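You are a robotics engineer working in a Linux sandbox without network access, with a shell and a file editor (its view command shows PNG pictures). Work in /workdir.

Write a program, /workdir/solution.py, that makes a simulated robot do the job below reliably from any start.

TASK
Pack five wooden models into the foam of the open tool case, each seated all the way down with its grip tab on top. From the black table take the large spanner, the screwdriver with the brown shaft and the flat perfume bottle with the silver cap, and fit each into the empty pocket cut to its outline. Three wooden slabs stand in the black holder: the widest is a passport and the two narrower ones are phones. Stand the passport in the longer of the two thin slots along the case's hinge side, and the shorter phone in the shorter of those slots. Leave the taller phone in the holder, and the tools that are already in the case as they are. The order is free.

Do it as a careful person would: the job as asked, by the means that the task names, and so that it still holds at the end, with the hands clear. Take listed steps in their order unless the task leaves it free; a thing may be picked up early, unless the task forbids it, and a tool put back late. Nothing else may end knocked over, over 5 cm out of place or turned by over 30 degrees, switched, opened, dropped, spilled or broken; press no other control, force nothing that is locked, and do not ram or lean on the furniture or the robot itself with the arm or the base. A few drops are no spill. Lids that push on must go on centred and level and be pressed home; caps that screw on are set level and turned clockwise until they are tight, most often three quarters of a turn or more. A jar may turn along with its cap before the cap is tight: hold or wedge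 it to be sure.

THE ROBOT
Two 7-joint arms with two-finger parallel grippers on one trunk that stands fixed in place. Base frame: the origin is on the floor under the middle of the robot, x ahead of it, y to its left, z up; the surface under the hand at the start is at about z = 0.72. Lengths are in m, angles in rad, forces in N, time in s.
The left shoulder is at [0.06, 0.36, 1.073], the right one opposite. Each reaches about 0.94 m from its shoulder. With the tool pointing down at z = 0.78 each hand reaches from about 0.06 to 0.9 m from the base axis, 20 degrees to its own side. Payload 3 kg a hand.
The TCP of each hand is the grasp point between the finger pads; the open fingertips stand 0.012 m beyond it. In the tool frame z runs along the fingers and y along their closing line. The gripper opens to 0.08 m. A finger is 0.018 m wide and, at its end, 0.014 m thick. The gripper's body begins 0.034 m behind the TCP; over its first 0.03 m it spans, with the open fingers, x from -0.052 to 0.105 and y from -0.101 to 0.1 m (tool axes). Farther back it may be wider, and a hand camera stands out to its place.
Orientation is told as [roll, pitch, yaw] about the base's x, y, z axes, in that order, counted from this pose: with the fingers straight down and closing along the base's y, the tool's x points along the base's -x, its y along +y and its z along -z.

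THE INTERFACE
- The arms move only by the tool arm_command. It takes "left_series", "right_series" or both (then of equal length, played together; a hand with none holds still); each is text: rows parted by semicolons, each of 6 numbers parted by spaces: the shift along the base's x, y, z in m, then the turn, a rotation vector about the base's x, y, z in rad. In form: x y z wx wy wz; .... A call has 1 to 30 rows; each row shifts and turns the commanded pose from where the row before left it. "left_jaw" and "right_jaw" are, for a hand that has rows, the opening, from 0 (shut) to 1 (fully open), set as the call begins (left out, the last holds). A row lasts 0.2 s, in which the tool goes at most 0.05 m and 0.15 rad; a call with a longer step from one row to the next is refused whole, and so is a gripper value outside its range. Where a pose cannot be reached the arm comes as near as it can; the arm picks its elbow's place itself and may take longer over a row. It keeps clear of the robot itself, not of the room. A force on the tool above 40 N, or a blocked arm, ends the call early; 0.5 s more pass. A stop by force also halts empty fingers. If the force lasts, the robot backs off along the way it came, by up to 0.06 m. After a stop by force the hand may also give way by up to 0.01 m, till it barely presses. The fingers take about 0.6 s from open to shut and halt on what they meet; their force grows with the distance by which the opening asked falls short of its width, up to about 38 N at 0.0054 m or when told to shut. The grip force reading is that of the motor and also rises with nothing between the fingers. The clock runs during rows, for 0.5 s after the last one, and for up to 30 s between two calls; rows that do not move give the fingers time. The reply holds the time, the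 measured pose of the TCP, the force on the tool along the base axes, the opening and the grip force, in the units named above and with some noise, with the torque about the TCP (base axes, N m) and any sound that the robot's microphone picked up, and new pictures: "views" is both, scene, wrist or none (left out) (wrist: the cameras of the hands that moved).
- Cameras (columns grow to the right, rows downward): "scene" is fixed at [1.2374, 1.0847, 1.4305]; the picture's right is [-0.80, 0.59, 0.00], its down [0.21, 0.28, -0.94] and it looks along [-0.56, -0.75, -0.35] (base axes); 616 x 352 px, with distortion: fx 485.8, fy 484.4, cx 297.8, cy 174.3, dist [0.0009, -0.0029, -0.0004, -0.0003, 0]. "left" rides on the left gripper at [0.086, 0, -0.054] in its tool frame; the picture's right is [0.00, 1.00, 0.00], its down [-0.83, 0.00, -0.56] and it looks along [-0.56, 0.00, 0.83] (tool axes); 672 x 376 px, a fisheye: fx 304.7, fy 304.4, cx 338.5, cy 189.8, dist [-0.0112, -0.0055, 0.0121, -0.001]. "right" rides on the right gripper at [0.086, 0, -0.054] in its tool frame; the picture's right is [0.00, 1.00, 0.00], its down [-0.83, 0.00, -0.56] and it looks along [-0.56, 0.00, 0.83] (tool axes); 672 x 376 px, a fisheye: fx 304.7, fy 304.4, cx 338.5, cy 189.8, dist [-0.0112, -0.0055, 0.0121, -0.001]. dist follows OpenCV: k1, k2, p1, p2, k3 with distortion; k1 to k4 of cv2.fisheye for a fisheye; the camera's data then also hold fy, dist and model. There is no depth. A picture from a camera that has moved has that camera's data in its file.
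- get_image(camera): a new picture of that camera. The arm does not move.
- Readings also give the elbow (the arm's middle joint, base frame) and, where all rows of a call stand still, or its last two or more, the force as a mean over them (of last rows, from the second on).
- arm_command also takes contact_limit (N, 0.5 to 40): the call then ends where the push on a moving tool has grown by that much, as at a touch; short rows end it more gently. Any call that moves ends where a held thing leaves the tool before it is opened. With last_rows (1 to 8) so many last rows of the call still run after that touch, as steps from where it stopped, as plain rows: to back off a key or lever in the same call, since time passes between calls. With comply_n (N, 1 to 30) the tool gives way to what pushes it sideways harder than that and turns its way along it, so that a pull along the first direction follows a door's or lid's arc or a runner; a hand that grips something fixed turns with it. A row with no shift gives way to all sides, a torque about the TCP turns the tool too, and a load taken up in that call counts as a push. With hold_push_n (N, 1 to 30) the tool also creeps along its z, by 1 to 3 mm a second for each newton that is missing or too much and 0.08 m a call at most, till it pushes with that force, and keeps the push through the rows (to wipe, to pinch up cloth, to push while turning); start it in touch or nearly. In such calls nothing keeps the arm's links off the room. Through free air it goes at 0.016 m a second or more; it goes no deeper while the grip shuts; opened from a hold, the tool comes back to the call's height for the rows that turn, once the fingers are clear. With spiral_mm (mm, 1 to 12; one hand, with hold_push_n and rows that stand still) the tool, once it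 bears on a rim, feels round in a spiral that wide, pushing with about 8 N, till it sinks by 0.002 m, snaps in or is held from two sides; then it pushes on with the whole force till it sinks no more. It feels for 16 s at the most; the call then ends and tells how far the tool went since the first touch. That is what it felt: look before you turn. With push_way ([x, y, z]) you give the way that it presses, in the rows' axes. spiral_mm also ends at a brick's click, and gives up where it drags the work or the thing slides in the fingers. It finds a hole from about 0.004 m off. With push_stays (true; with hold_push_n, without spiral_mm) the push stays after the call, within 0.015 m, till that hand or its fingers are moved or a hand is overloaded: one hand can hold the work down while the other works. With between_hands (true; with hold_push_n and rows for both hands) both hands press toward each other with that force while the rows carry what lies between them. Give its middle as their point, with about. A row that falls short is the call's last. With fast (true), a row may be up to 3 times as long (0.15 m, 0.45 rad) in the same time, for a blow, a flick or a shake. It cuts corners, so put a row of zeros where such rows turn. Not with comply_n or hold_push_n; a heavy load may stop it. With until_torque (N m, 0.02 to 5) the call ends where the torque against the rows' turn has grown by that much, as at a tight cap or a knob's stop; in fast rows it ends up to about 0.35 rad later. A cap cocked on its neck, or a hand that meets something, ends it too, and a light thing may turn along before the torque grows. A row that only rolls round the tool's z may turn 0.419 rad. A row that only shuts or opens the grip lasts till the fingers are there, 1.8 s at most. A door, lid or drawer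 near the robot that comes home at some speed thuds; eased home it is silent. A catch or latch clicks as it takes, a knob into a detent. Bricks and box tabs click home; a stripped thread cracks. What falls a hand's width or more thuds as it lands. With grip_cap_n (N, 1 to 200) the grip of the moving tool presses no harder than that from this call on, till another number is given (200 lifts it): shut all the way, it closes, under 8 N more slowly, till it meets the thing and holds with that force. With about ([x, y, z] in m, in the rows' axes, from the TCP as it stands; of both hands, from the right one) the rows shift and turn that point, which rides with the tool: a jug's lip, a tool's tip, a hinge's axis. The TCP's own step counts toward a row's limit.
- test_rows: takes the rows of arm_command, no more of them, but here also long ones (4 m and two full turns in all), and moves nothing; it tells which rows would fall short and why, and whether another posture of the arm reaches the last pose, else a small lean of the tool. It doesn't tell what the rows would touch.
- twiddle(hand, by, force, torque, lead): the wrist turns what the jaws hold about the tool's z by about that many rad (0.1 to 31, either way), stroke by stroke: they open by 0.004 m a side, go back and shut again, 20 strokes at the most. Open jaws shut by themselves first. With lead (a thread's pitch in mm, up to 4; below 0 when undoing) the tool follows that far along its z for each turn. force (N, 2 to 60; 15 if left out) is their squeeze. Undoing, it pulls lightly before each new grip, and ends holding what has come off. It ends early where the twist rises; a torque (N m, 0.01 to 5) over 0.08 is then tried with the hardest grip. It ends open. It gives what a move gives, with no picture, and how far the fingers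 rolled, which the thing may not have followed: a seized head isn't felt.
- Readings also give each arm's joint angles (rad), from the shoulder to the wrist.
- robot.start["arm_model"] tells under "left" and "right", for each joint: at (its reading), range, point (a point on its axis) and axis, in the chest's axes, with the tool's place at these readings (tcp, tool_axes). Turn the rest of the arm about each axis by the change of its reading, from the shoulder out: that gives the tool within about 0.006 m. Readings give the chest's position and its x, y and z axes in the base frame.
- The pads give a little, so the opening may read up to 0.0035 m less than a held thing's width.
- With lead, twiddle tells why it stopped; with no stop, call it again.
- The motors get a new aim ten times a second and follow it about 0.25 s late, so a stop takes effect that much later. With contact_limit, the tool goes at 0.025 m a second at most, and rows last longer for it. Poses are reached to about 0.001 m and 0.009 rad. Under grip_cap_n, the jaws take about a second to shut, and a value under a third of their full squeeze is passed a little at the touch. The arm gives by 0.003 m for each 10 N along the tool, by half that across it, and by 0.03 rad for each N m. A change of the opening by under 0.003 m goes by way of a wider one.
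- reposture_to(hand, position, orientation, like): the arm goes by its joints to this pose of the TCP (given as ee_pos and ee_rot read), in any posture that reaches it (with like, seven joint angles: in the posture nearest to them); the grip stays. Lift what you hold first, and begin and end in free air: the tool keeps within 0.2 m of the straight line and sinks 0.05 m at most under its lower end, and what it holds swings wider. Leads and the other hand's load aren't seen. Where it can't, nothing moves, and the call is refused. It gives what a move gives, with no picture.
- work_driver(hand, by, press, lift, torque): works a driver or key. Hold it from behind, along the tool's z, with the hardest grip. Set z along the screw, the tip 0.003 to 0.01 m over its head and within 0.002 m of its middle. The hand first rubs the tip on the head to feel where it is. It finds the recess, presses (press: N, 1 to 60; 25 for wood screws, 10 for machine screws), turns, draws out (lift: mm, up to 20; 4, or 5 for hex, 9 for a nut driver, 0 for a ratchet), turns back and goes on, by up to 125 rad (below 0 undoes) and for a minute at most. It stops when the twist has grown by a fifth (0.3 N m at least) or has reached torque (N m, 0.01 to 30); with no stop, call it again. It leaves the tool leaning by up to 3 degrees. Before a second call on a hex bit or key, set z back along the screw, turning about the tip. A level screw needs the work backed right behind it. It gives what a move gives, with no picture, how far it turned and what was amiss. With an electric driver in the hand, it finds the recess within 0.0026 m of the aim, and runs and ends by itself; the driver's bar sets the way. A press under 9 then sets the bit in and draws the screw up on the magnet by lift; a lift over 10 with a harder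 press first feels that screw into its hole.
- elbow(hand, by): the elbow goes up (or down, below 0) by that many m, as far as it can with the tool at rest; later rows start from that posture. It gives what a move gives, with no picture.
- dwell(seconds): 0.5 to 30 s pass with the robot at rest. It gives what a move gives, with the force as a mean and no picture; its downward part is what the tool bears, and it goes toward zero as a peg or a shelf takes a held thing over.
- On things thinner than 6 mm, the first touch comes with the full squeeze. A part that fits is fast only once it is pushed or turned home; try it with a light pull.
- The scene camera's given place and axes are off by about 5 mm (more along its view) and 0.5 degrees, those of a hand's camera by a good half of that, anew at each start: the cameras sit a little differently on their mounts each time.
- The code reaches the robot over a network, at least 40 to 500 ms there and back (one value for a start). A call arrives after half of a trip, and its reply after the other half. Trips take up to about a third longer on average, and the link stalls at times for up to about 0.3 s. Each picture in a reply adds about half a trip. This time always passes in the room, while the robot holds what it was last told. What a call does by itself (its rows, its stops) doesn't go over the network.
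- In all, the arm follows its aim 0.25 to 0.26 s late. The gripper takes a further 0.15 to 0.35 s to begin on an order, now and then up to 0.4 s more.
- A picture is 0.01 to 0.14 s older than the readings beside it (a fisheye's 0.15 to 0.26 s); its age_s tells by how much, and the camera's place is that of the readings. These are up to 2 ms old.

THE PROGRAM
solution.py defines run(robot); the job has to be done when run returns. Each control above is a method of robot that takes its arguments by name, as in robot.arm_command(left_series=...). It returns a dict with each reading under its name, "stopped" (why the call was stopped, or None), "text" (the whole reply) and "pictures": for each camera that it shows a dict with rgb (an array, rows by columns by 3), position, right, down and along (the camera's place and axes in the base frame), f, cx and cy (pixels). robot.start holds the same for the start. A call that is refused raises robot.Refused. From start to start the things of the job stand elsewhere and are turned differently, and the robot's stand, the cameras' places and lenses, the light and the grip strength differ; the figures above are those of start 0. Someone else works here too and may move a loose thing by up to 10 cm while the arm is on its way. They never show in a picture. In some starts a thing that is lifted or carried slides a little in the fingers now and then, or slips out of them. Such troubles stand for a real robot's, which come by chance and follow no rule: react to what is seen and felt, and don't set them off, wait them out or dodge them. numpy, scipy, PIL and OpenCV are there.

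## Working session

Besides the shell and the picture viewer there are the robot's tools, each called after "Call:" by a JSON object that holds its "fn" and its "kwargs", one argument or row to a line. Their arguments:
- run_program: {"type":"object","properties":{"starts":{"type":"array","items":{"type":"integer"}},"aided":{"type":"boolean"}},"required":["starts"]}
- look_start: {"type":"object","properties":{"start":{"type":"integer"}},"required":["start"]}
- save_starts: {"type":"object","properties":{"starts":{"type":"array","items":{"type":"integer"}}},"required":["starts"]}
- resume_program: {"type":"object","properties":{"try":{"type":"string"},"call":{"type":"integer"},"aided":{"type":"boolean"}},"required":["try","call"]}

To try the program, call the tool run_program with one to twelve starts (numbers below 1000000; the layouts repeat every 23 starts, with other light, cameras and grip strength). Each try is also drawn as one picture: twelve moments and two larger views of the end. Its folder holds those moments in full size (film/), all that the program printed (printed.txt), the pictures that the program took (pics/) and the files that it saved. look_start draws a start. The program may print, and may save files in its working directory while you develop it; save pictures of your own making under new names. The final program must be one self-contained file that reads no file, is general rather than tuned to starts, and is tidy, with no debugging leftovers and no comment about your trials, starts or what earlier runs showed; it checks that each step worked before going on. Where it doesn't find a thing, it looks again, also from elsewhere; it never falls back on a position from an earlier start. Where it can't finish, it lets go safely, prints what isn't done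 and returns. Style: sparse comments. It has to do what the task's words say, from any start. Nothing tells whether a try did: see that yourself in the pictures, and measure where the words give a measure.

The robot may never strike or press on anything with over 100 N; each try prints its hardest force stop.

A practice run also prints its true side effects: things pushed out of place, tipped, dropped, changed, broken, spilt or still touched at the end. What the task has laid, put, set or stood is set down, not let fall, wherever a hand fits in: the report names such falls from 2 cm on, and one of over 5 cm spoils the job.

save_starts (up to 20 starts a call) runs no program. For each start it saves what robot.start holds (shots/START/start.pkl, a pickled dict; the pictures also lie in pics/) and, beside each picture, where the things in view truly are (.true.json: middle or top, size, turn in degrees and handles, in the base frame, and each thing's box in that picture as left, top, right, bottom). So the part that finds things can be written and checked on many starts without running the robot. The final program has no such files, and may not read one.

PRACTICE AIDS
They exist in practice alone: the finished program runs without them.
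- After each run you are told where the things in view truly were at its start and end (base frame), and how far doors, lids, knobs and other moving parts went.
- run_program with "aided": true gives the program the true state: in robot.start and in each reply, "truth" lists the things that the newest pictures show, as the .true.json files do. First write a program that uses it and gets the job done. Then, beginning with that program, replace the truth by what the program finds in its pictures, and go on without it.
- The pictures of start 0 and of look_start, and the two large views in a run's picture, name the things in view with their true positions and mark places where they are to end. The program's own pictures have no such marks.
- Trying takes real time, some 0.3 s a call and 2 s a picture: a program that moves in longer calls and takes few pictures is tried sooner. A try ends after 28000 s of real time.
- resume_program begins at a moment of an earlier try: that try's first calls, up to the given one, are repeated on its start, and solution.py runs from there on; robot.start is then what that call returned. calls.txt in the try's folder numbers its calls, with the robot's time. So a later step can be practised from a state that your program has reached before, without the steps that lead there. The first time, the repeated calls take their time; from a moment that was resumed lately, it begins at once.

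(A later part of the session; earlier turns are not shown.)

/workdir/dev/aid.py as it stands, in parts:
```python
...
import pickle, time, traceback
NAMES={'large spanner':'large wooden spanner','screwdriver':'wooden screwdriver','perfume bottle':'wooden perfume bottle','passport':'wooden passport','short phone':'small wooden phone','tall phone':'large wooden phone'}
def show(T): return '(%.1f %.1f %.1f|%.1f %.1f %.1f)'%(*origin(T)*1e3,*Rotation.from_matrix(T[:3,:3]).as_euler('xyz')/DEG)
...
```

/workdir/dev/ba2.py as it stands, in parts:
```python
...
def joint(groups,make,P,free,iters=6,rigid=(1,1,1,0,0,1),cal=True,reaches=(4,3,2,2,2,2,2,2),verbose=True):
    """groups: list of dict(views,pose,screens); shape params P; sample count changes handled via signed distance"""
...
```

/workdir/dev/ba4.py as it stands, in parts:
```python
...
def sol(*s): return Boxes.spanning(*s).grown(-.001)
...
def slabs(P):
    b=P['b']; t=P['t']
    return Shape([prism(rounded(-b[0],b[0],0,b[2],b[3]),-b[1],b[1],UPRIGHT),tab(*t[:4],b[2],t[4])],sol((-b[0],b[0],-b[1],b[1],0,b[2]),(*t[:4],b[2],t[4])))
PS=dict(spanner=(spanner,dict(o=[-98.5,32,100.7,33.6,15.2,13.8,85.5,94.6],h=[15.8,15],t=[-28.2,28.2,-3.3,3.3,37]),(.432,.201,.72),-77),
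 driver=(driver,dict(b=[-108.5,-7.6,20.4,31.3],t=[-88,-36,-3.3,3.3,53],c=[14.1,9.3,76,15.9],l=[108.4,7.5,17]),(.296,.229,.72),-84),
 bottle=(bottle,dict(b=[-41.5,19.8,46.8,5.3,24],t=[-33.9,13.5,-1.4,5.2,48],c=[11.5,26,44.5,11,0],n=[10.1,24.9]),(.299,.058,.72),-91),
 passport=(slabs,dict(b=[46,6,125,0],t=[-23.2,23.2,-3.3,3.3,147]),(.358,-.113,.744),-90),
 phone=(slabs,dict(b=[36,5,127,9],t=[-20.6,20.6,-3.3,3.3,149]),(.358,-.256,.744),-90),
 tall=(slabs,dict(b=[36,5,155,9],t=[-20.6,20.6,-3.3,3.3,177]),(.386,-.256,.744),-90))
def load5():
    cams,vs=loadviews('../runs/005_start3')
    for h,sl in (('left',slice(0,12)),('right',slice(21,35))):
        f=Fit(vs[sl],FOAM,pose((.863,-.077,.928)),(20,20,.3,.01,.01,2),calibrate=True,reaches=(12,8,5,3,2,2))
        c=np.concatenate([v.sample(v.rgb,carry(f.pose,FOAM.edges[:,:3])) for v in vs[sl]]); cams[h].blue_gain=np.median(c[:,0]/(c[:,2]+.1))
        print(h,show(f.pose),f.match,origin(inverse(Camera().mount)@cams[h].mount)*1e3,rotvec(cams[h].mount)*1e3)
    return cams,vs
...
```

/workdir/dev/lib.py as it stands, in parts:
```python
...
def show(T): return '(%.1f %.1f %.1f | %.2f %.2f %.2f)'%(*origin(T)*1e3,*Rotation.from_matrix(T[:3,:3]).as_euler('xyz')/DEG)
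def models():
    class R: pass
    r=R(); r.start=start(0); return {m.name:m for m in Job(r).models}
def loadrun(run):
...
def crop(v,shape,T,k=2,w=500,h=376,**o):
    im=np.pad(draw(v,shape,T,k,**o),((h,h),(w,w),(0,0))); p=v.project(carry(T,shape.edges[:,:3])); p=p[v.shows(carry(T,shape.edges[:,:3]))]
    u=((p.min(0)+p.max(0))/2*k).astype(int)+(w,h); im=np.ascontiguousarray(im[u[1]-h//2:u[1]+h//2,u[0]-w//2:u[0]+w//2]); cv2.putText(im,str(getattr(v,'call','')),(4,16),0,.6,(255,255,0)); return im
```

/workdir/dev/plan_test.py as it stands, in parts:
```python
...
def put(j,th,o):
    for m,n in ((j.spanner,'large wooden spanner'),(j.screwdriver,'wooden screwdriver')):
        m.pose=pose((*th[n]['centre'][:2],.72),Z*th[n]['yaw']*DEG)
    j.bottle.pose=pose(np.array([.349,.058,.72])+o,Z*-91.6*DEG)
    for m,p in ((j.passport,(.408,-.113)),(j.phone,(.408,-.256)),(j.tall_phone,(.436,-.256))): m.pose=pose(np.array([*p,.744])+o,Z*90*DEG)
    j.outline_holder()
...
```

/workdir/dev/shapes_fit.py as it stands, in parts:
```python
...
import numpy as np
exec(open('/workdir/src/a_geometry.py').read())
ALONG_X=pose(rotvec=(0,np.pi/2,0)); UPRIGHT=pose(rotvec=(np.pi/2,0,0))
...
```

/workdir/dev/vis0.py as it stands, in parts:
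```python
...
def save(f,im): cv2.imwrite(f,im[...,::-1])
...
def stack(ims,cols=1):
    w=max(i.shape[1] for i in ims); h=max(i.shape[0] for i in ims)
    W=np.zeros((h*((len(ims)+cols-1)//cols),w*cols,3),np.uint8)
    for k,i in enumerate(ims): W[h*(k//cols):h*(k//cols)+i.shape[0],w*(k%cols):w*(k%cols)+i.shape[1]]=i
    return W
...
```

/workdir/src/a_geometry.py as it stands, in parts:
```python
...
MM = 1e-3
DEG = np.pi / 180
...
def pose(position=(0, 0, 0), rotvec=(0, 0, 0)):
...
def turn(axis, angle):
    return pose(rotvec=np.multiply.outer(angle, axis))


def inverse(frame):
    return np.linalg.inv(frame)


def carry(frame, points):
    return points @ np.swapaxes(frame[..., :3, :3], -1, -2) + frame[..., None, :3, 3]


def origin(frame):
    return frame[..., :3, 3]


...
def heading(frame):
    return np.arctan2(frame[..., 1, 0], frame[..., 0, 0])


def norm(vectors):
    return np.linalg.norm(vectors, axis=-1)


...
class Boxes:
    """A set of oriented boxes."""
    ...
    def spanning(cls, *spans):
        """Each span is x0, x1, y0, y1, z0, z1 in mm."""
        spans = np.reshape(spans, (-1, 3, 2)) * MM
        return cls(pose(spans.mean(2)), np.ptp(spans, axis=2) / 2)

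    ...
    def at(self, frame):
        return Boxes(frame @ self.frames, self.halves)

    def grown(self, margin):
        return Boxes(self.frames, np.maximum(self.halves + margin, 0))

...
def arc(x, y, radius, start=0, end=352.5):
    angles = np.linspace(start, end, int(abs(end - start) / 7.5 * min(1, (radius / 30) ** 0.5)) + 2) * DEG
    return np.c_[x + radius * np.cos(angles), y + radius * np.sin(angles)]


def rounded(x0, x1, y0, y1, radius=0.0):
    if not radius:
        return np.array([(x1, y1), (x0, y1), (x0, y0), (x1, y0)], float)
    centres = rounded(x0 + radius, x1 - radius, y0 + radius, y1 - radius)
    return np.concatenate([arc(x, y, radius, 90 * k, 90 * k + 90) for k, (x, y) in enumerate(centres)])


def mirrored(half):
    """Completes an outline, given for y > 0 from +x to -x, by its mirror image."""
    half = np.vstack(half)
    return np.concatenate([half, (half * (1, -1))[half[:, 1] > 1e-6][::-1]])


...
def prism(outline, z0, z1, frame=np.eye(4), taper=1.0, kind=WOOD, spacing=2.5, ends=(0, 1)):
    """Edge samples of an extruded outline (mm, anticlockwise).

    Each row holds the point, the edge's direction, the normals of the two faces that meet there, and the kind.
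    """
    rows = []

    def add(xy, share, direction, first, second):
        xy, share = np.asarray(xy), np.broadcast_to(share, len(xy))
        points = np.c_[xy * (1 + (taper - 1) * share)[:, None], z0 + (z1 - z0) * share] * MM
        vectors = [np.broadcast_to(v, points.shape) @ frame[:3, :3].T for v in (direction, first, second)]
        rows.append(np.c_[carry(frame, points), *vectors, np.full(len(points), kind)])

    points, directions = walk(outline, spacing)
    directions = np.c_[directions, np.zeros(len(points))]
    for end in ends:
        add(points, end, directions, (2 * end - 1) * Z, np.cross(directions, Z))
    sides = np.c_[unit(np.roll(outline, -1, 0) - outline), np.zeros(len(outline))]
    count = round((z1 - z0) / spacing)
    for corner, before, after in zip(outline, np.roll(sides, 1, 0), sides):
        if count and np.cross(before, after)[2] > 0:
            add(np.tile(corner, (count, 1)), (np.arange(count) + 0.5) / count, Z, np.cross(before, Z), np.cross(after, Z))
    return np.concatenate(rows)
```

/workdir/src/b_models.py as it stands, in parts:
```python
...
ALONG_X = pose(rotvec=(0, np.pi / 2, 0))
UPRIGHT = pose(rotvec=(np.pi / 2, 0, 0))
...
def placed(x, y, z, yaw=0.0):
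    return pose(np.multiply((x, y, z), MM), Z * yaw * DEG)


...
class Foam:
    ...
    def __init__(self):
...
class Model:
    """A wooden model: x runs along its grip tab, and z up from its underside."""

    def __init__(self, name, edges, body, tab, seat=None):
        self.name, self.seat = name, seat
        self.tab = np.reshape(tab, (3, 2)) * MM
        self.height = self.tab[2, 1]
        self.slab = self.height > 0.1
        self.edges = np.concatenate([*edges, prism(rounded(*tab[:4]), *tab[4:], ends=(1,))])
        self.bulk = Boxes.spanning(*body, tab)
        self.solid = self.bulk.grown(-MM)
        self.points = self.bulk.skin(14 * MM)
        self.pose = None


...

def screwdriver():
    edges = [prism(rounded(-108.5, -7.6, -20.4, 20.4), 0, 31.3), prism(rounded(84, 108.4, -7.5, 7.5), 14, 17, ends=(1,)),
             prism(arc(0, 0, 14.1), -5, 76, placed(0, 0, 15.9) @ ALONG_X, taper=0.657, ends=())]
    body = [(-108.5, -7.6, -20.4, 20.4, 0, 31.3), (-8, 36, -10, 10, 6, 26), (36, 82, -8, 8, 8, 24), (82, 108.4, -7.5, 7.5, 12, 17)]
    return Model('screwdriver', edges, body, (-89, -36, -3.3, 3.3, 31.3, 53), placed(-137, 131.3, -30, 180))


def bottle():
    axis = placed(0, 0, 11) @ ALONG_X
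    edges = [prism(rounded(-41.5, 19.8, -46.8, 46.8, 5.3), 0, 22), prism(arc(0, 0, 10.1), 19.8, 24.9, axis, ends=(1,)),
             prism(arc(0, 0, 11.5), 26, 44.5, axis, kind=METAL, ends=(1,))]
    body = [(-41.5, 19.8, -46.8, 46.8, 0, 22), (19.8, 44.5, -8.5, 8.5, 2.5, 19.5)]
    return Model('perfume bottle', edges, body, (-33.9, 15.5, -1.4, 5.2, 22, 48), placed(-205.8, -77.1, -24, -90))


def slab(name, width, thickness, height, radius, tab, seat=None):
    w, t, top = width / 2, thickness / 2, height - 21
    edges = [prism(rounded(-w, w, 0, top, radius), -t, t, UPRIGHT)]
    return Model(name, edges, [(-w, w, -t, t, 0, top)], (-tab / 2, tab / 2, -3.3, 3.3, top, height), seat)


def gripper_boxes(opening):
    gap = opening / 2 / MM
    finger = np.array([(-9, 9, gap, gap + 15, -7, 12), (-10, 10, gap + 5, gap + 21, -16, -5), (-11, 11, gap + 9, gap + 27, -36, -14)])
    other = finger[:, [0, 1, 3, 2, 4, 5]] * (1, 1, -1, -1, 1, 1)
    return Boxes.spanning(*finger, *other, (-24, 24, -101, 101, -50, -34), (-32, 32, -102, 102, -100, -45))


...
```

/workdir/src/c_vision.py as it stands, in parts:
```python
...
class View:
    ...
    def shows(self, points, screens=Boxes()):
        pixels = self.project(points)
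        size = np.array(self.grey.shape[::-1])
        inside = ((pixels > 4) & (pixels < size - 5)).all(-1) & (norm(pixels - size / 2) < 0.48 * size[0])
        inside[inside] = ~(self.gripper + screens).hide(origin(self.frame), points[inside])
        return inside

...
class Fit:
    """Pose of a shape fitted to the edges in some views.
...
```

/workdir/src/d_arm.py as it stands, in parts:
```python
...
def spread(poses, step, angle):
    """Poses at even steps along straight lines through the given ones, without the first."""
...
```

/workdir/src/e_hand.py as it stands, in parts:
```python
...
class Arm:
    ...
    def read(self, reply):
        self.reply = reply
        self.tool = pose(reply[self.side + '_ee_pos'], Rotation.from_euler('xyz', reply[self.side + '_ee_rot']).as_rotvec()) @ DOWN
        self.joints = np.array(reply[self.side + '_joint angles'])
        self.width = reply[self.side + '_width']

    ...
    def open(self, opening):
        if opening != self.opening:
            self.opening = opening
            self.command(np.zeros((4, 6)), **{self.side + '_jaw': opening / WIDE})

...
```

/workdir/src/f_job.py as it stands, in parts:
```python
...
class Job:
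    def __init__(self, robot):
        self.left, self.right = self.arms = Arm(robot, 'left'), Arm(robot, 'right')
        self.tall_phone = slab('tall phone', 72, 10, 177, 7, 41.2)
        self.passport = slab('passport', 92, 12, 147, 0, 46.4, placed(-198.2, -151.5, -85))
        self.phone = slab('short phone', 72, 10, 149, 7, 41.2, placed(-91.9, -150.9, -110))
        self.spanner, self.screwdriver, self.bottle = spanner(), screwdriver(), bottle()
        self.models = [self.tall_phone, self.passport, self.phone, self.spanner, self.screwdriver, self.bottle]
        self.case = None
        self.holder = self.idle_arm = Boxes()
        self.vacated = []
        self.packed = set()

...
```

View /workdir/pics/m.png

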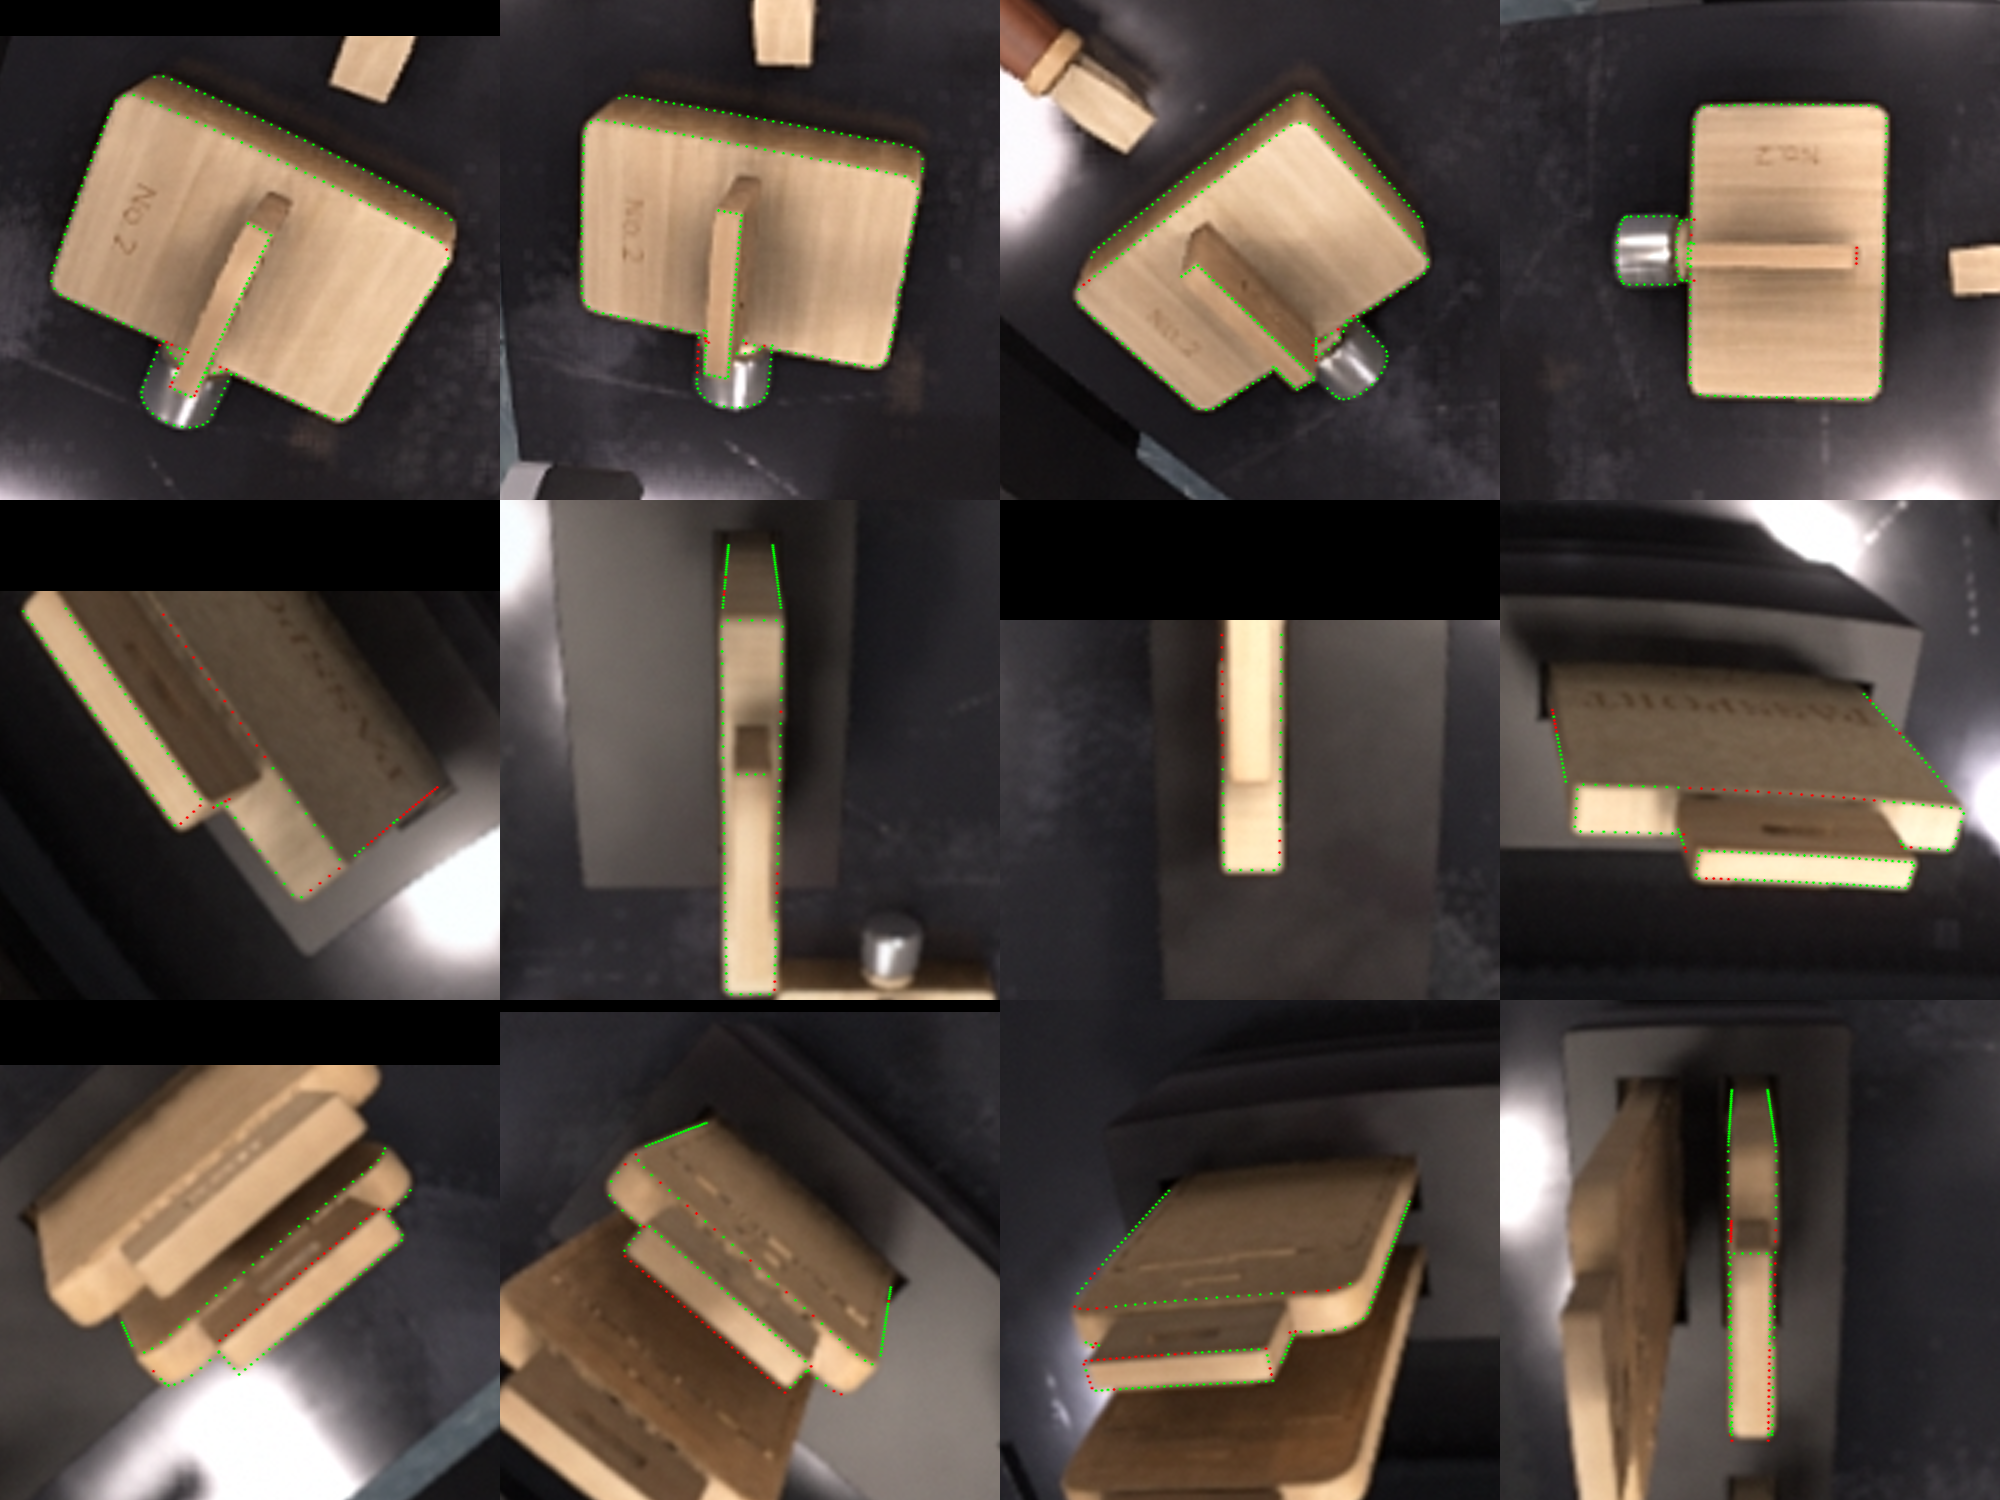

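```bash
cd /workdir/dev && cat > t15.py <<'E'
from ba4 import *
cams,cases,V,F=loadrun('006'); ims=[]
Q=dict(b=[36,5,127,9],t=[-20.6,20.6,-3.3,3.3,149]); S=slabs(Q)
for n,vs,g,p in F:
    if len(vs)==1 and vs[0].call in (191,196,225,111):
        v=vs[0]; t=[x for x in v.reply['truth']['things'] if x['name']=='small wooden phone'] if isinstance(v.reply['truth'],dict) else [x for x in v.reply['truth'] if x.get('name')=='small wooden phone']
        f=Fit([v],S,p,(3,3,3,3,3,3)); print(v.call,show(f.pose),f.match,carry(f.pose,np.array([[0,0,.0745]]))[0]*1e3,t[0]['centre'],t[0]['tilt'])
        ims.append(crop(v,S,f.pose,3,900,750))
save('../pics/m.png',stack(ims,2))
E
OMP_NUM_THREADS=1 python t15.py; sed -n '45,52p;66,72p' ../runs/006_start0/calls.txt | cut -c1-150
```

```text
111 (410.8 -256.3 741.4 | -0.40 -0.02 90.00) 0.5967078189300411 [ 410.29 -256.33  815.89] [0.408, -0.256, 0.818] 0
191 (403.3 -115.2 821.7 | 2.05 0.28 90.41) 0.821256038647343 [ 405.93 -114.85  896.2 ] [0.405, -0.115, 0.896] 2
196 (406.9 -116.4 800.4 | 0.59 0.47 90.15) 0.8086124401913876 [ 407.7  -115.81  874.93] [0.405, -0.116, 0.876] 0
225 (825.1 -225.1 954.0 | -0.52 0.63 -179.80) 0.9214285714285714 [ 824.29 -225.78 1028.54] [0.826, -0.226, 1.031] 2
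45 136.0 s arm_command
46 137.7 s arm_command
47 138.5 s arm_command
48 139.2 s arm_command
49 140.0 s arm_command
50 141.8 s arm_command
51 142.9 s arm_command
52 144.1 s arm_command
66 163.8 s arm_command
67 165.2 s arm_command
68 166.4 s arm_command
69 168.2 s arm_command
70 169.4 s arm_command
71 170.6 s arm_command
72 176.8 s arm_command
```

View /workdir/pics/m.png

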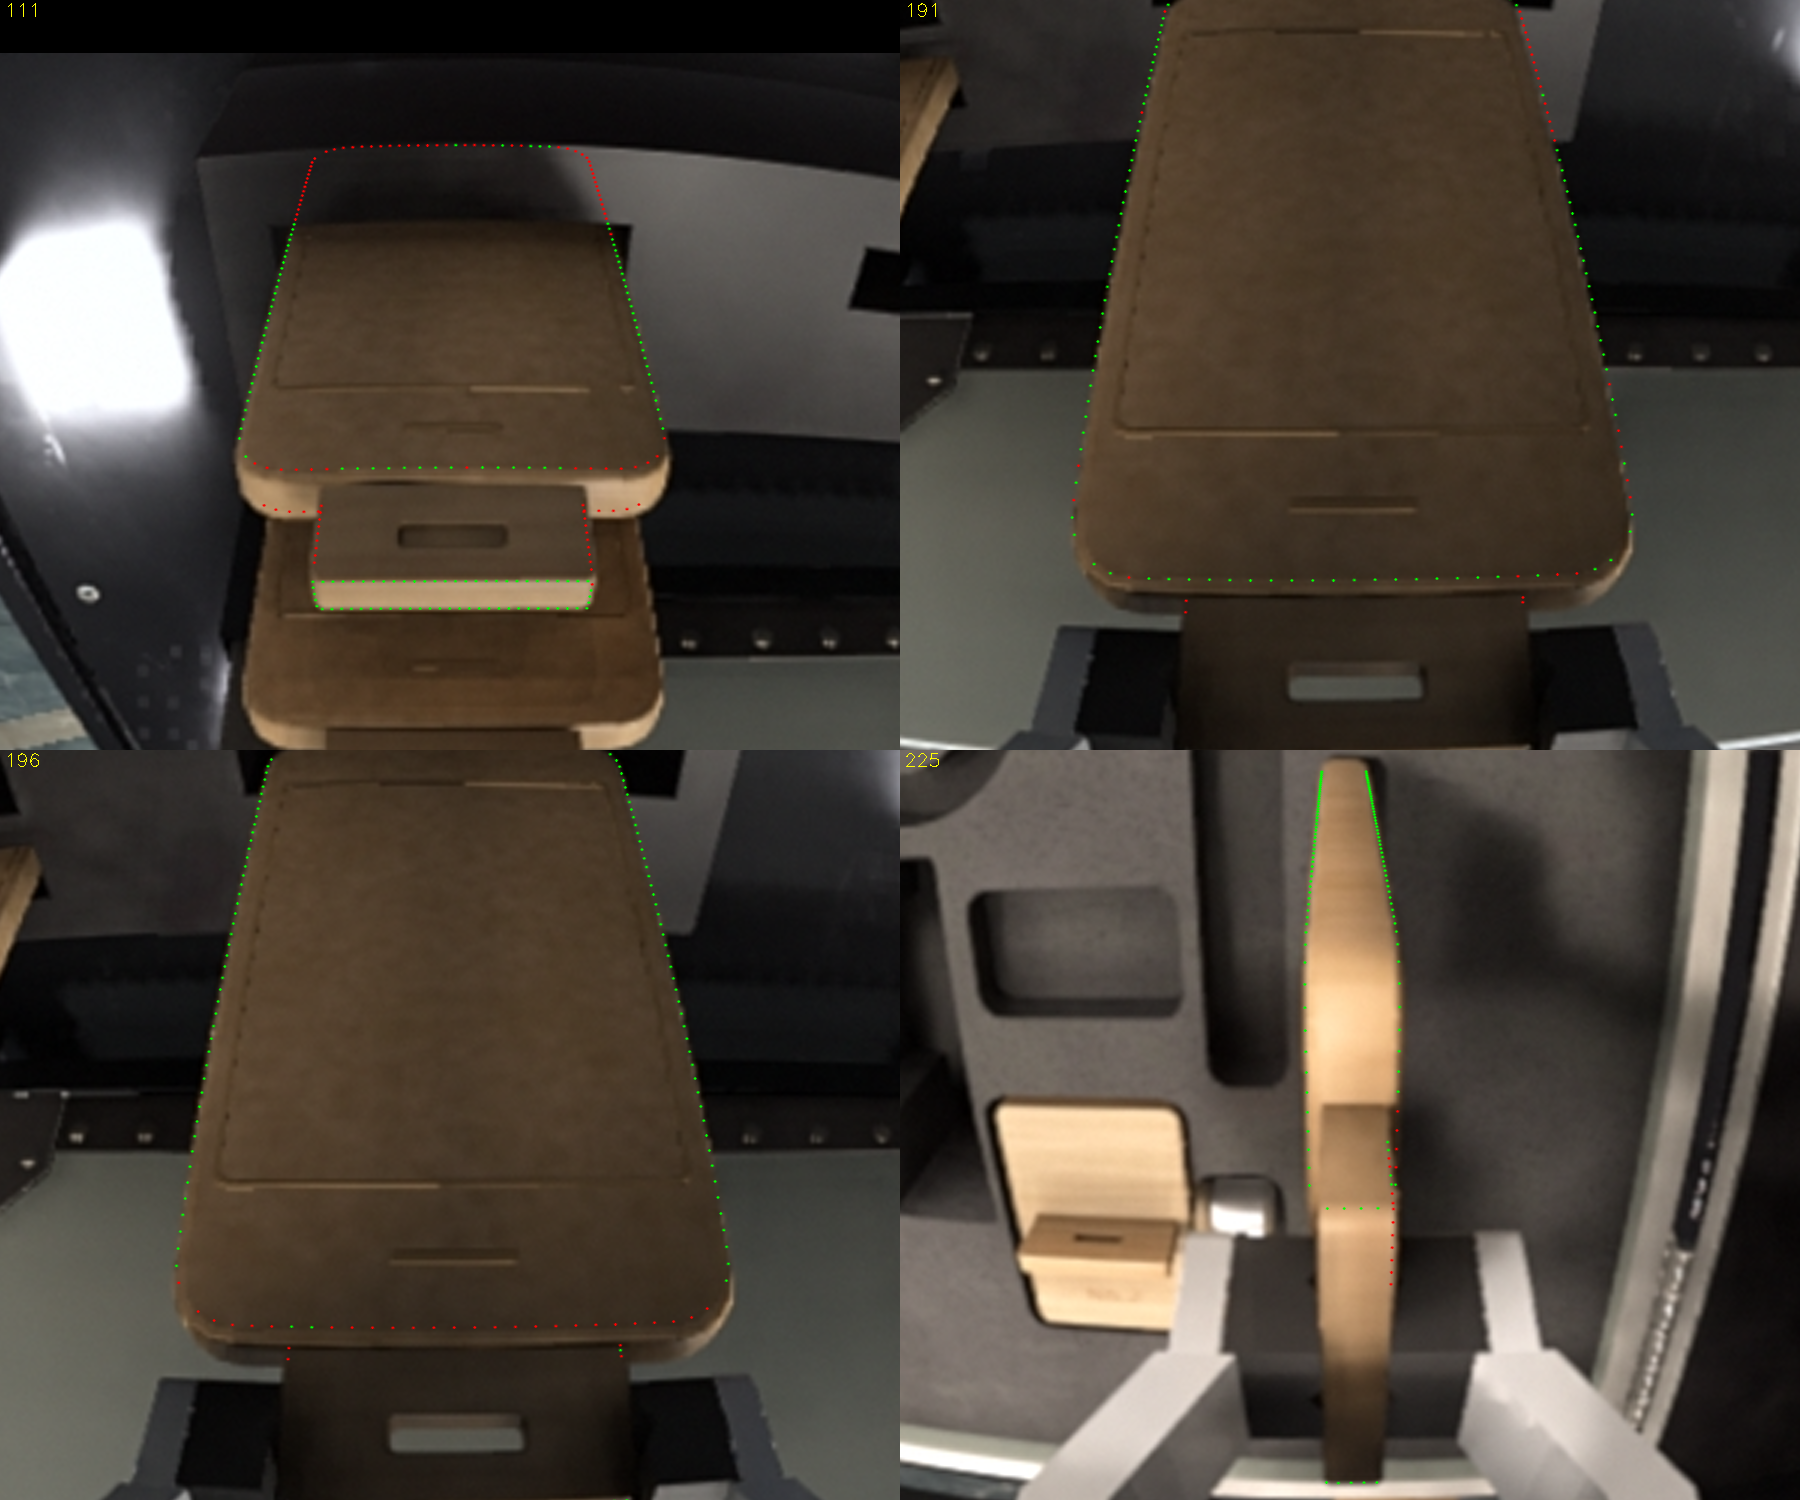

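```bash
cd /workdir && python - <<'E'
s=open('src/a_geometry.py').read()
s=s.replace("""    count = round((z1 - z0) / spacing)
    for corner, before, after in zip(outline, np.roll(sides, 1, 0), sides):
        if count and np.cross(before, after)[2] > 0:""","""    count = max(8, round((z1 - z0) / spacing))
    for corner, before, after in zip(outline, np.roll(sides, 1, 0), sides):
        if z1 - z0 > 4 and np.cross(before, after)[2] > 0:""")
open('src/a_geometry.py','w').write(s)
s=open('dev/ba4.py').read()
s=s.replace("sol((-b[0],b[0],-b[1],b[1],0,b[2]),(*t[:4],b[2],t[4])))","sol((-b[0]+b[3],b[0]-b[3],-b[1],b[1],0,b[2]),(-b[0],b[0],-b[1],b[1],b[3],b[2]-b[3]),(*t[:4],b[2],t[4])))")
open('dev/ba4.py','w').write(s)
E
cd dev && cat > t16.py <<'E'
from ba4 import *
cams5,vs=load5(); cams,cases,V,F=loadrun('006'); ims=[]
def byc(c): return [v for v in V.values() if v.call==c][0]
def est(c): return [p for n,w,g,p in F if len(w)==1 and w[0].call==c][0]
for n,calls,far in (('phone',(111,176,191,196,206,210,225,230),(13,15)),('passport',(74,89,94,104),(13,15))):
    m,Q,p,y=PS[n]
    if n=='phone': Q['b']=[35.7,5,128.5,8]; Q['t']=[-20.6,20.6,-2.7,3.9,149]
    h5=Boxes.spanning((-40,40,-129.5,129.5,0,79)).at(pose((.37,-.18,.72))); h6=h5.at(pose((.05,0,0)))
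    tall=Boxes.spanning((-38,38,-7,7,0,179)).at(pose((.386,-.256,.744),Z*90*DEG)); scr=h5+tall
    W=[v for v in vs[35:] if norm(origin(v.frame)-p)<.42 and v.shows(np.array([p])+[0,0,.13])[0]]
    G=[dict(views=W,pose=Fit(W,m(Q),pose(p,Z*y*DEG),(10,10,.1,.01,.01,3),screens=scr).pose,screens=scr,rigid=(1,1,0,1,0,1))]
    for c in calls:
        v=byc(c); T=est(c); s=h6+tall.at(pose((.05,0,0)))+Boxes.spanning((-337,337,-253,239,-158,-5)).at(cases['right'])
        if abs(heading(T)-np.pi/2)<.3 or abs(heading(T))>3: T=T@turn(Z,np.pi)
        rest=origin(T)[2]<.75
        if rest: T[2,3]=.744
        f=Fit([v],m(Q),T,(3,3,.1,2,.1,2) if rest else (2,2,2,1,1,1),screens=s)
        G.append(dict(views=[v],pose=f.pose,screens=s,rigid=(1,1,0,1,0,1) if rest else (1,1,1,1,1,1)))
    joint(G,m,Q,lambda k,i:(n,k,i)!=('passport','b',3),cal=False,verbose=False); print(n,{k:np.array(x) for k,x in Q.items()})
    for g in G[1:]:
        v=g['views'][0]; t=[x for x in v.reply['truth'] if x.get('name')=={'phone':'small wooden phone','passport':'wooden passport'}[n]][0]
        print(v.call,show(g['pose']),np.array(t['centre'])*1e3-carry(g['pose'],np.array([[0,0,Q['t'][4]/2e3]]))[0]*1e3,t['tilt'])
        if v.call in (111,196,210,230,74,94): ims.append(crop(v,m(Q),g['pose'],3,660,900,screens=g['screens']))
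save('../pics/m.png',stack(ims,3))
E
OMP_NUM_THREADS=1 python t16.py
```

```text
left (861.9 -78.0 928.1 | -0.00 0.02 -0.37) 0.9605524313595766 [-0.47  0.21  5.33] [-0.82 -4.23  2.27]
right (862.1 -77.3 928.5 | -0.00 0.01 -0.02) 0.9671810475983482 [ 1.94 -0.77 -0.59] [ 1.51 -2.94 -0.21]
phone {'b': array([ 35.3 ,   4.65, 128.47,   6.13]), 't': array([-20.68,  20.64,  -3.49,   4.07, 148.49])}
111 (407.0 -256.1 743.8 | 0.04 0.11 -90.10) [ 1.01  0.27 -0.08] 0
176 (405.5 -254.6 743.8 | -0.42 0.00 -90.22) [-0.05 -0.4  -0.09] 0
191 (403.2 -115.3 822.0 | -0.80 -0.40 -89.96) [ 0.71 -0.17 -0.19] 2
196 (405.5 -116.7 801.7 | 0.63 -0.68 -90.22) [ 0.33 -0.21  0.07] 0
206 (403.5 -114.5 743.9 | -0.49 -0.22 -90.64) [ 0.86  0.25 -0.16] 0
210 (404.9 -117.1 743.9 | 0.02 -0.96 -90.58) [ 0.16  1.88 -0.18] 0
225 (827.8 -224.9 955.3 | 0.48 -1.43 -0.09) [ 0.02 -0.44  1.49] 2
230 (822.7 -228.0 937.5 | 0.12 0.05 -0.43) [0.28 0.13 1.3 ] 0
passport {'b': array([ 45.19,   5.77, 125.12,   0.  ]), 't': array([-23.2 ,  23.46,  -3.3 ,   3.22, 146.7 ])}
74 (408.4 -115.6 744.0 | 0.34 -1.47 -90.33) [ 0.04  0.71 -0.32] 0
89 (719.8 -229.5 950.4 | -0.22 -1.53 -0.11) [-0.87  0.18 -0.76] 2
94 (716.0 -229.4 935.7 | -0.21 -0.04 -0.49) [-0.93  0.13  0.9 ] 0
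104 (717.6 -228.4 844.5 | 0.62 -0.57 -0.30) [-0.84 -0.8  -0.86] 0
```

View /workdir/pics/m.png

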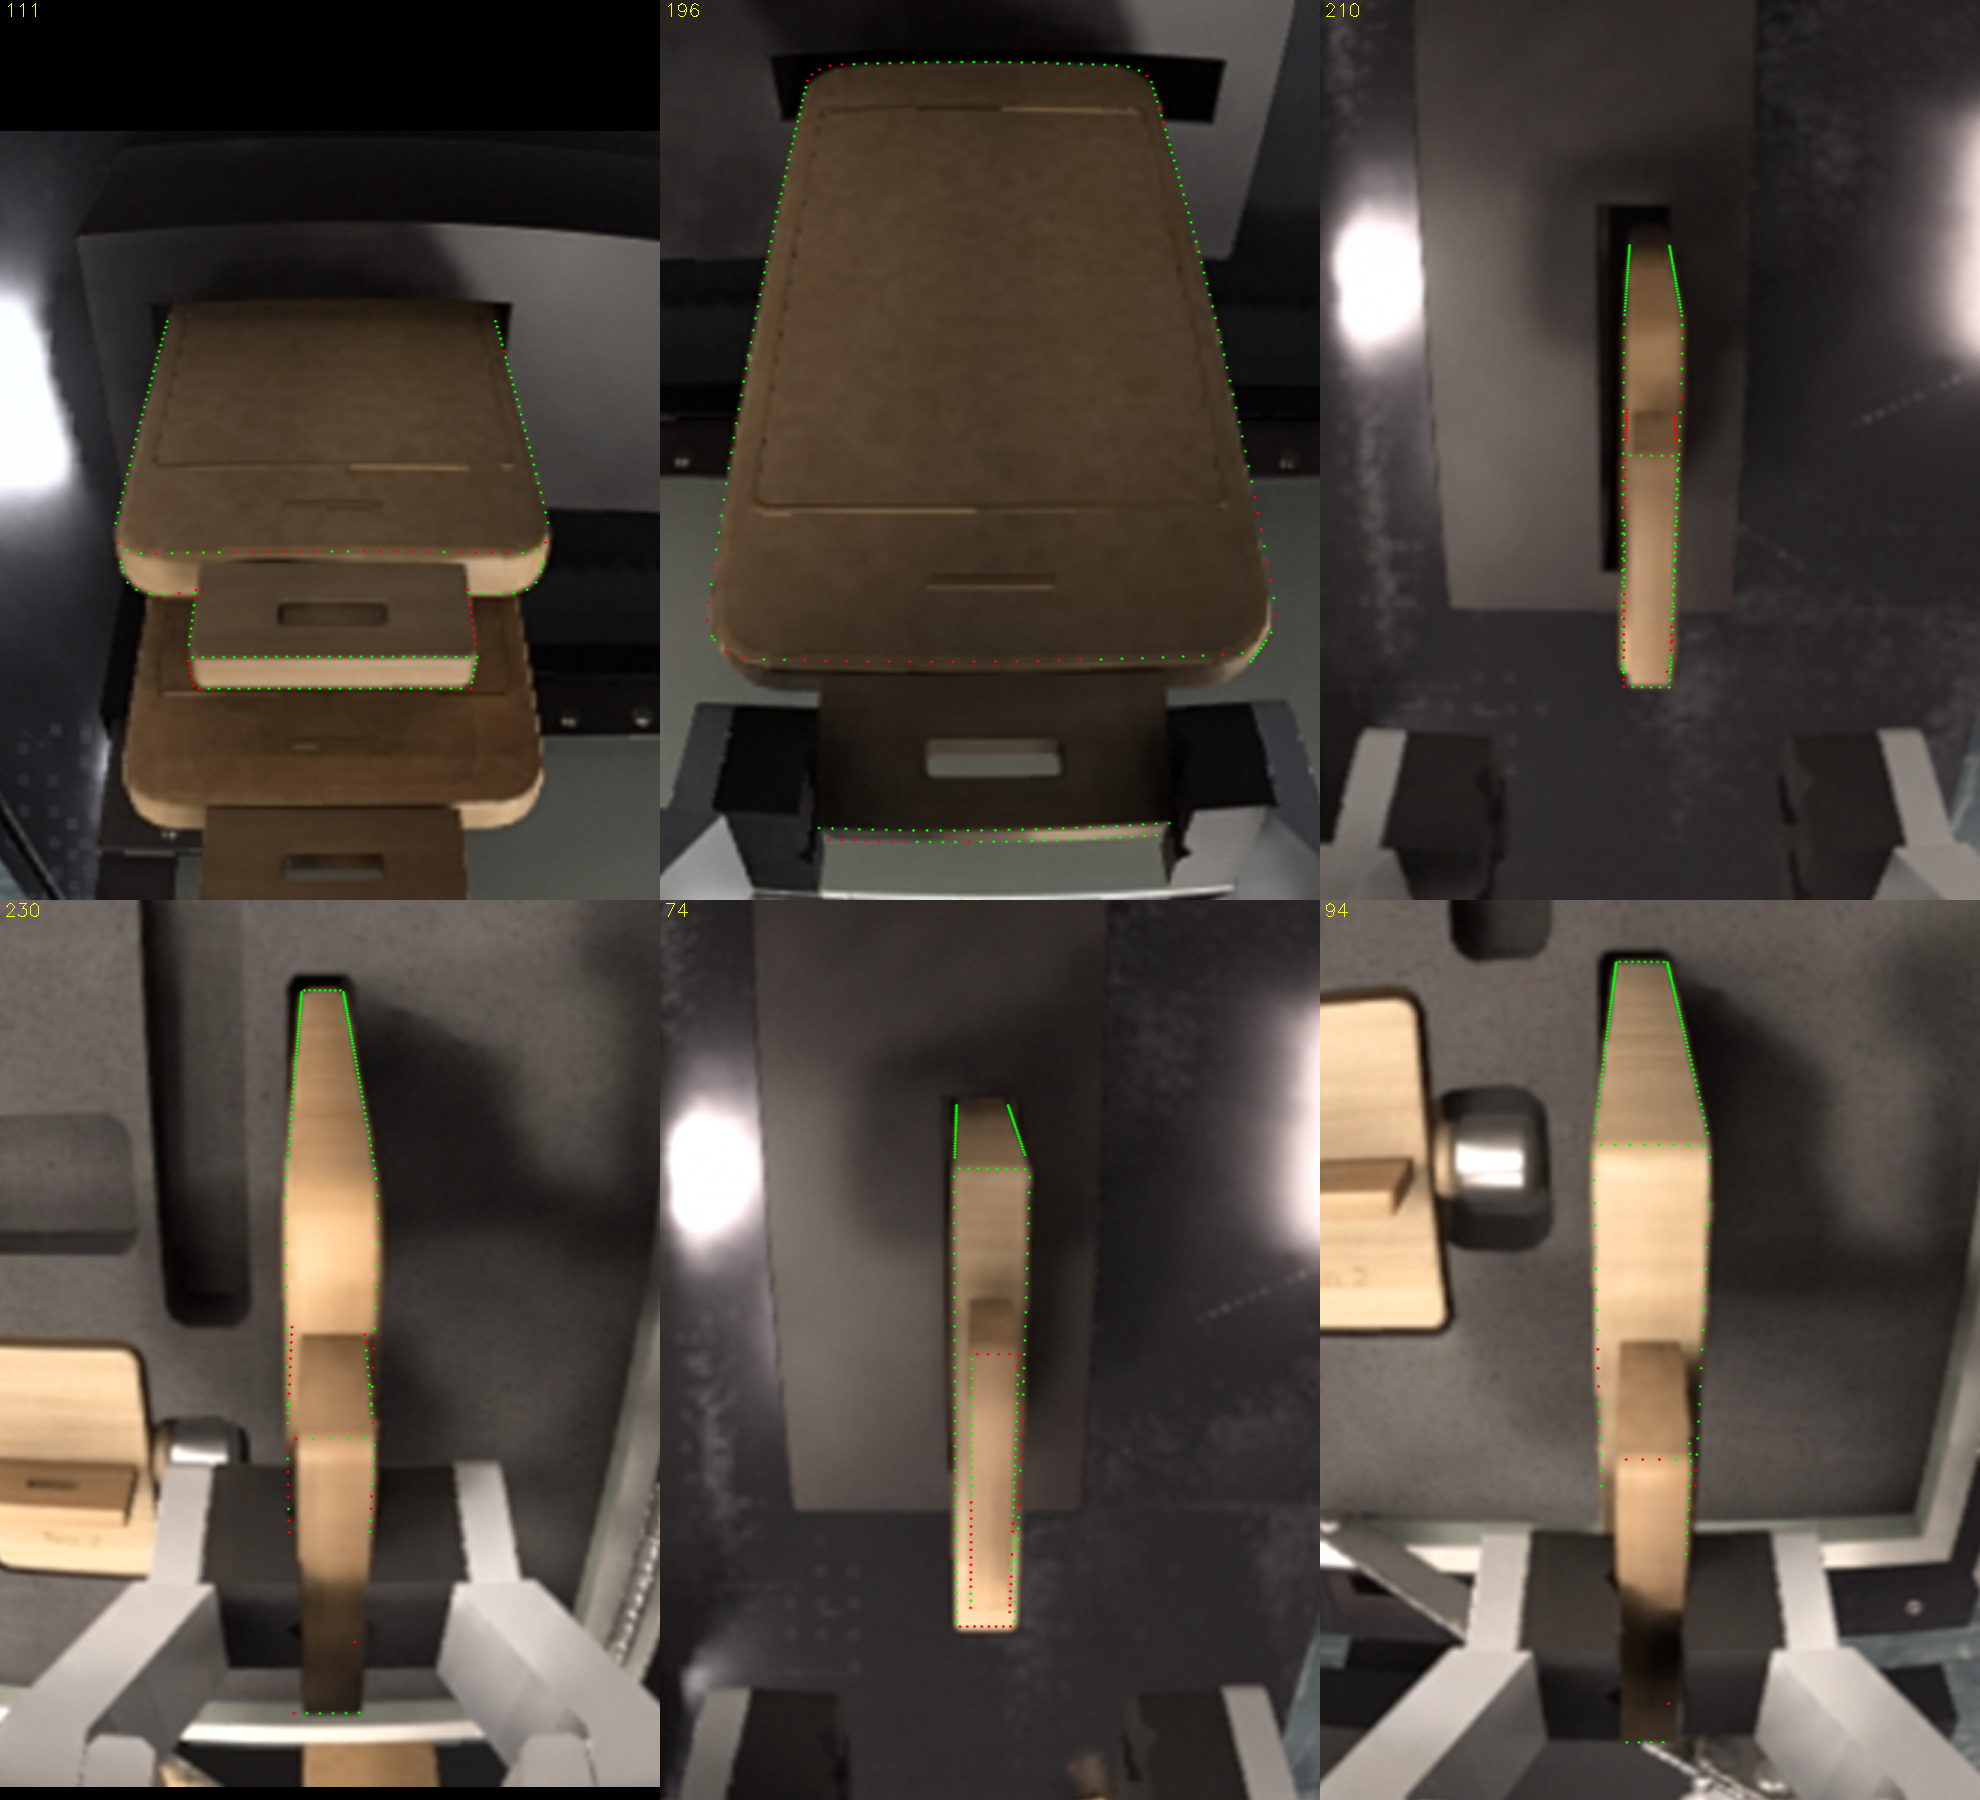

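```bash
cd /workdir && python - <<'E'
s=open('src/b_models.py').read()
s=s.replace("""    def __init__(self, name, edges, body, tab, seat=None):""","""    def __init__(self, name, edges, body, tab, seat=None, inset=1):""")
s=s.replace("prism(rounded(*tab[:4]), *tab[4:], ends=(1,))])","prism(rounded(*tab[:4]), *tab[4:], ends=(1,), spacing=1.5)])")
s=s.replace("""        self.solid = self.bulk.grown(-MM)
""","""        self.solid = Boxes.spanning(*body).grown(np.multiply((inset, inset, 1), -MM)) + Boxes.spanning(tab).grown(-MM)
""")
old=s[s.index("def screwdriver():"):s.index("def bottle():")]
new='''def screwdriver():
    def notch(x, y, outward):
        return arc(x + 0.6 * np.cos(outward * DEG), y + 0.6 * np.sin(outward * DEG), 3, outward - 101.5, outward - 258.5)

    front, back, side = -7.6, -108.6, 20.4
    handle = mirrored([notch(front, 0, 0)[4:], notch(front, 12.4, 0), (front, side),
                       *(notch(x, side, 90) for x in np.linspace(-14.7, -101.5, 10)),
                       (back, side), notch(back, 12.4, 180), notch(back, 0, 180)[:4]])
    edges = [prism(handle, 0, 31.3, ends=(1,)), prism(rounded(84, 108.4, -7.5, 7.5), 14, 17, ends=(1,)),
             prism(arc(0, 0, 14.1), -5, 76, placed(0, 0, 15.9) @ ALONG_X, taper=0.657, ends=())]
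    body = [(back, front, -side, side, 0, 31.3), (-8, 36, -10, 10, 6, 26), (36, 82, -8, 8, 8, 24), (82, 108.4, -7.5, 7.5, 12, 17)]
    return Model('screwdriver', edges, body, (-88, -36, -3.3, 3.3, 31.3, 53), placed(-137, 131.3, -30, 180), inset=3)


'''
s=s.replace(old,new)
s=s.replace("(-33.9, 15.5, -1.4, 5.2, 22, 48)","(-33.9, 15.3, -1.4, 5.2, 22, 47.2)")
old=s[s.index("def slab("):s.index("def gripper_boxes")]
new='''def slab(name, width, thickness, top, radius, tab, height, seat=None):
    w, t = width / 2, thickness / 2
    edges = [prism(rounded(-w, w, 0, top, radius), -t, t, UPRIGHT)]
    body = [(radius - w, w - radius, -t, t, 0, top), (-w, w, -t, t, radius, top - radius)]
    return Model(name, edges, body, (-tab / 2, tab / 2, -3.3, 3.3, top, height), seat)


'''
s=s.replace(old,new)
open('src/b_models.py','w').write(s)
s=open('src/f_job.py').read()
s=s.replace("slab('tall phone', 72, 10, 177, 7, 41.2)","slab('tall phone', 70.8, 9.5, 156.5, 7, 41.3, 176.6)").replace("slab('passport', 92, 12, 147, 0, 46.4,","slab('passport', 90.6, 11.6, 125.1, 0, 46.6, 146.7,").replace("slab('short phone', 72, 10, 149, 7, 41.2,","slab('short phone', 70.8, 9.5, 128.5, 7, 41.3, 148.6,")
open('src/f_job.py','w').write(s)
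E
cd dev && cat > t17.py <<'E'
from lib import *
cams,cases,V,F=loadrun('006'); M=models(); ims=[]; m=M['screwdriver']; print(len(m.edges))
for n,vs,g,p in F:
    if n=='screwdriver' and len(vs)==1:
        v=vs[0]; t=[x for x in v.reply['truth'] if x.get('name')=='wooden screwdriver'][0]
        s=Boxes.spanning((-337,337,-253,239,-158,-5)).at(cases['left'])
        if v.call in(141,146,153): g=v.tool@inverse(hold)
        f=Fit([v],m,g,(3,.7,3,.7,4,.7),pivot=v.tool,reaches=(14,8,5,3,2,2),screens=s) if 126<v.call<156 else Fit([v],m,g,(3,3,3,2,2,2),screens=s)
        hold=inverse(f.pose)@v.tool
        print(v.call,show(f.pose),round(f.match,2),f.count,np.array(t['centre'])*1e3-carry(f.pose,np.array([[0,0,.0265]]))[0]*1e3,t['tilt'],f.spread[:6]*([1e3]*3+[57]*3))
        ims.append(crop(v,m,f.pose,3,600,800,screens=s))
save('../pics/m.png',stack(ims,3))
E
OMP_NUM_THREADS=1 python t17.py
```

```text
2119
126 (317.9 253.5 719.7 | -0.07 1.12 -69.47) 0.82 278 [-0.14  0.01 -0.18] 0 [0.17 0.3  0.59 0.47 0.28 0.1 ]
136 (318.1 253.5 718.6 | -0.35 1.32 -69.67) 0.77 97 [-0.47  0.05  1.95] 0 [0.58 0.3  0.58 0.5  0.46 0.33]
141 (775.7 56.1 956.6 | 0.26 -0.45 -179.82) 0.79 97 [0.08 0.77 1.92] 2 [0.59 0.29 0.59 0.5  0.44 0.32]
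146 (774.7 53.7 937.4 | -0.57 -1.85 -179.84) 0.78 101 [0.44 0.59 2.12] 3 [0.59 0.3  0.6  0.5  0.46 0.31]
153 (774.7 54.6 906.6 | -0.15 -3.69 179.78) 0.94 68 [-0.44  0.45 -0.  ] 4 [0.61 0.3  0.6  0.53 0.51 0.38]
156 (774.9 54.8 898.8 | -0.54 0.61 179.69) 0.94 180 [ 0.34  0.46 -0.26] 0 [0.33 0.25 0.47 0.3  0.39 0.12]
```

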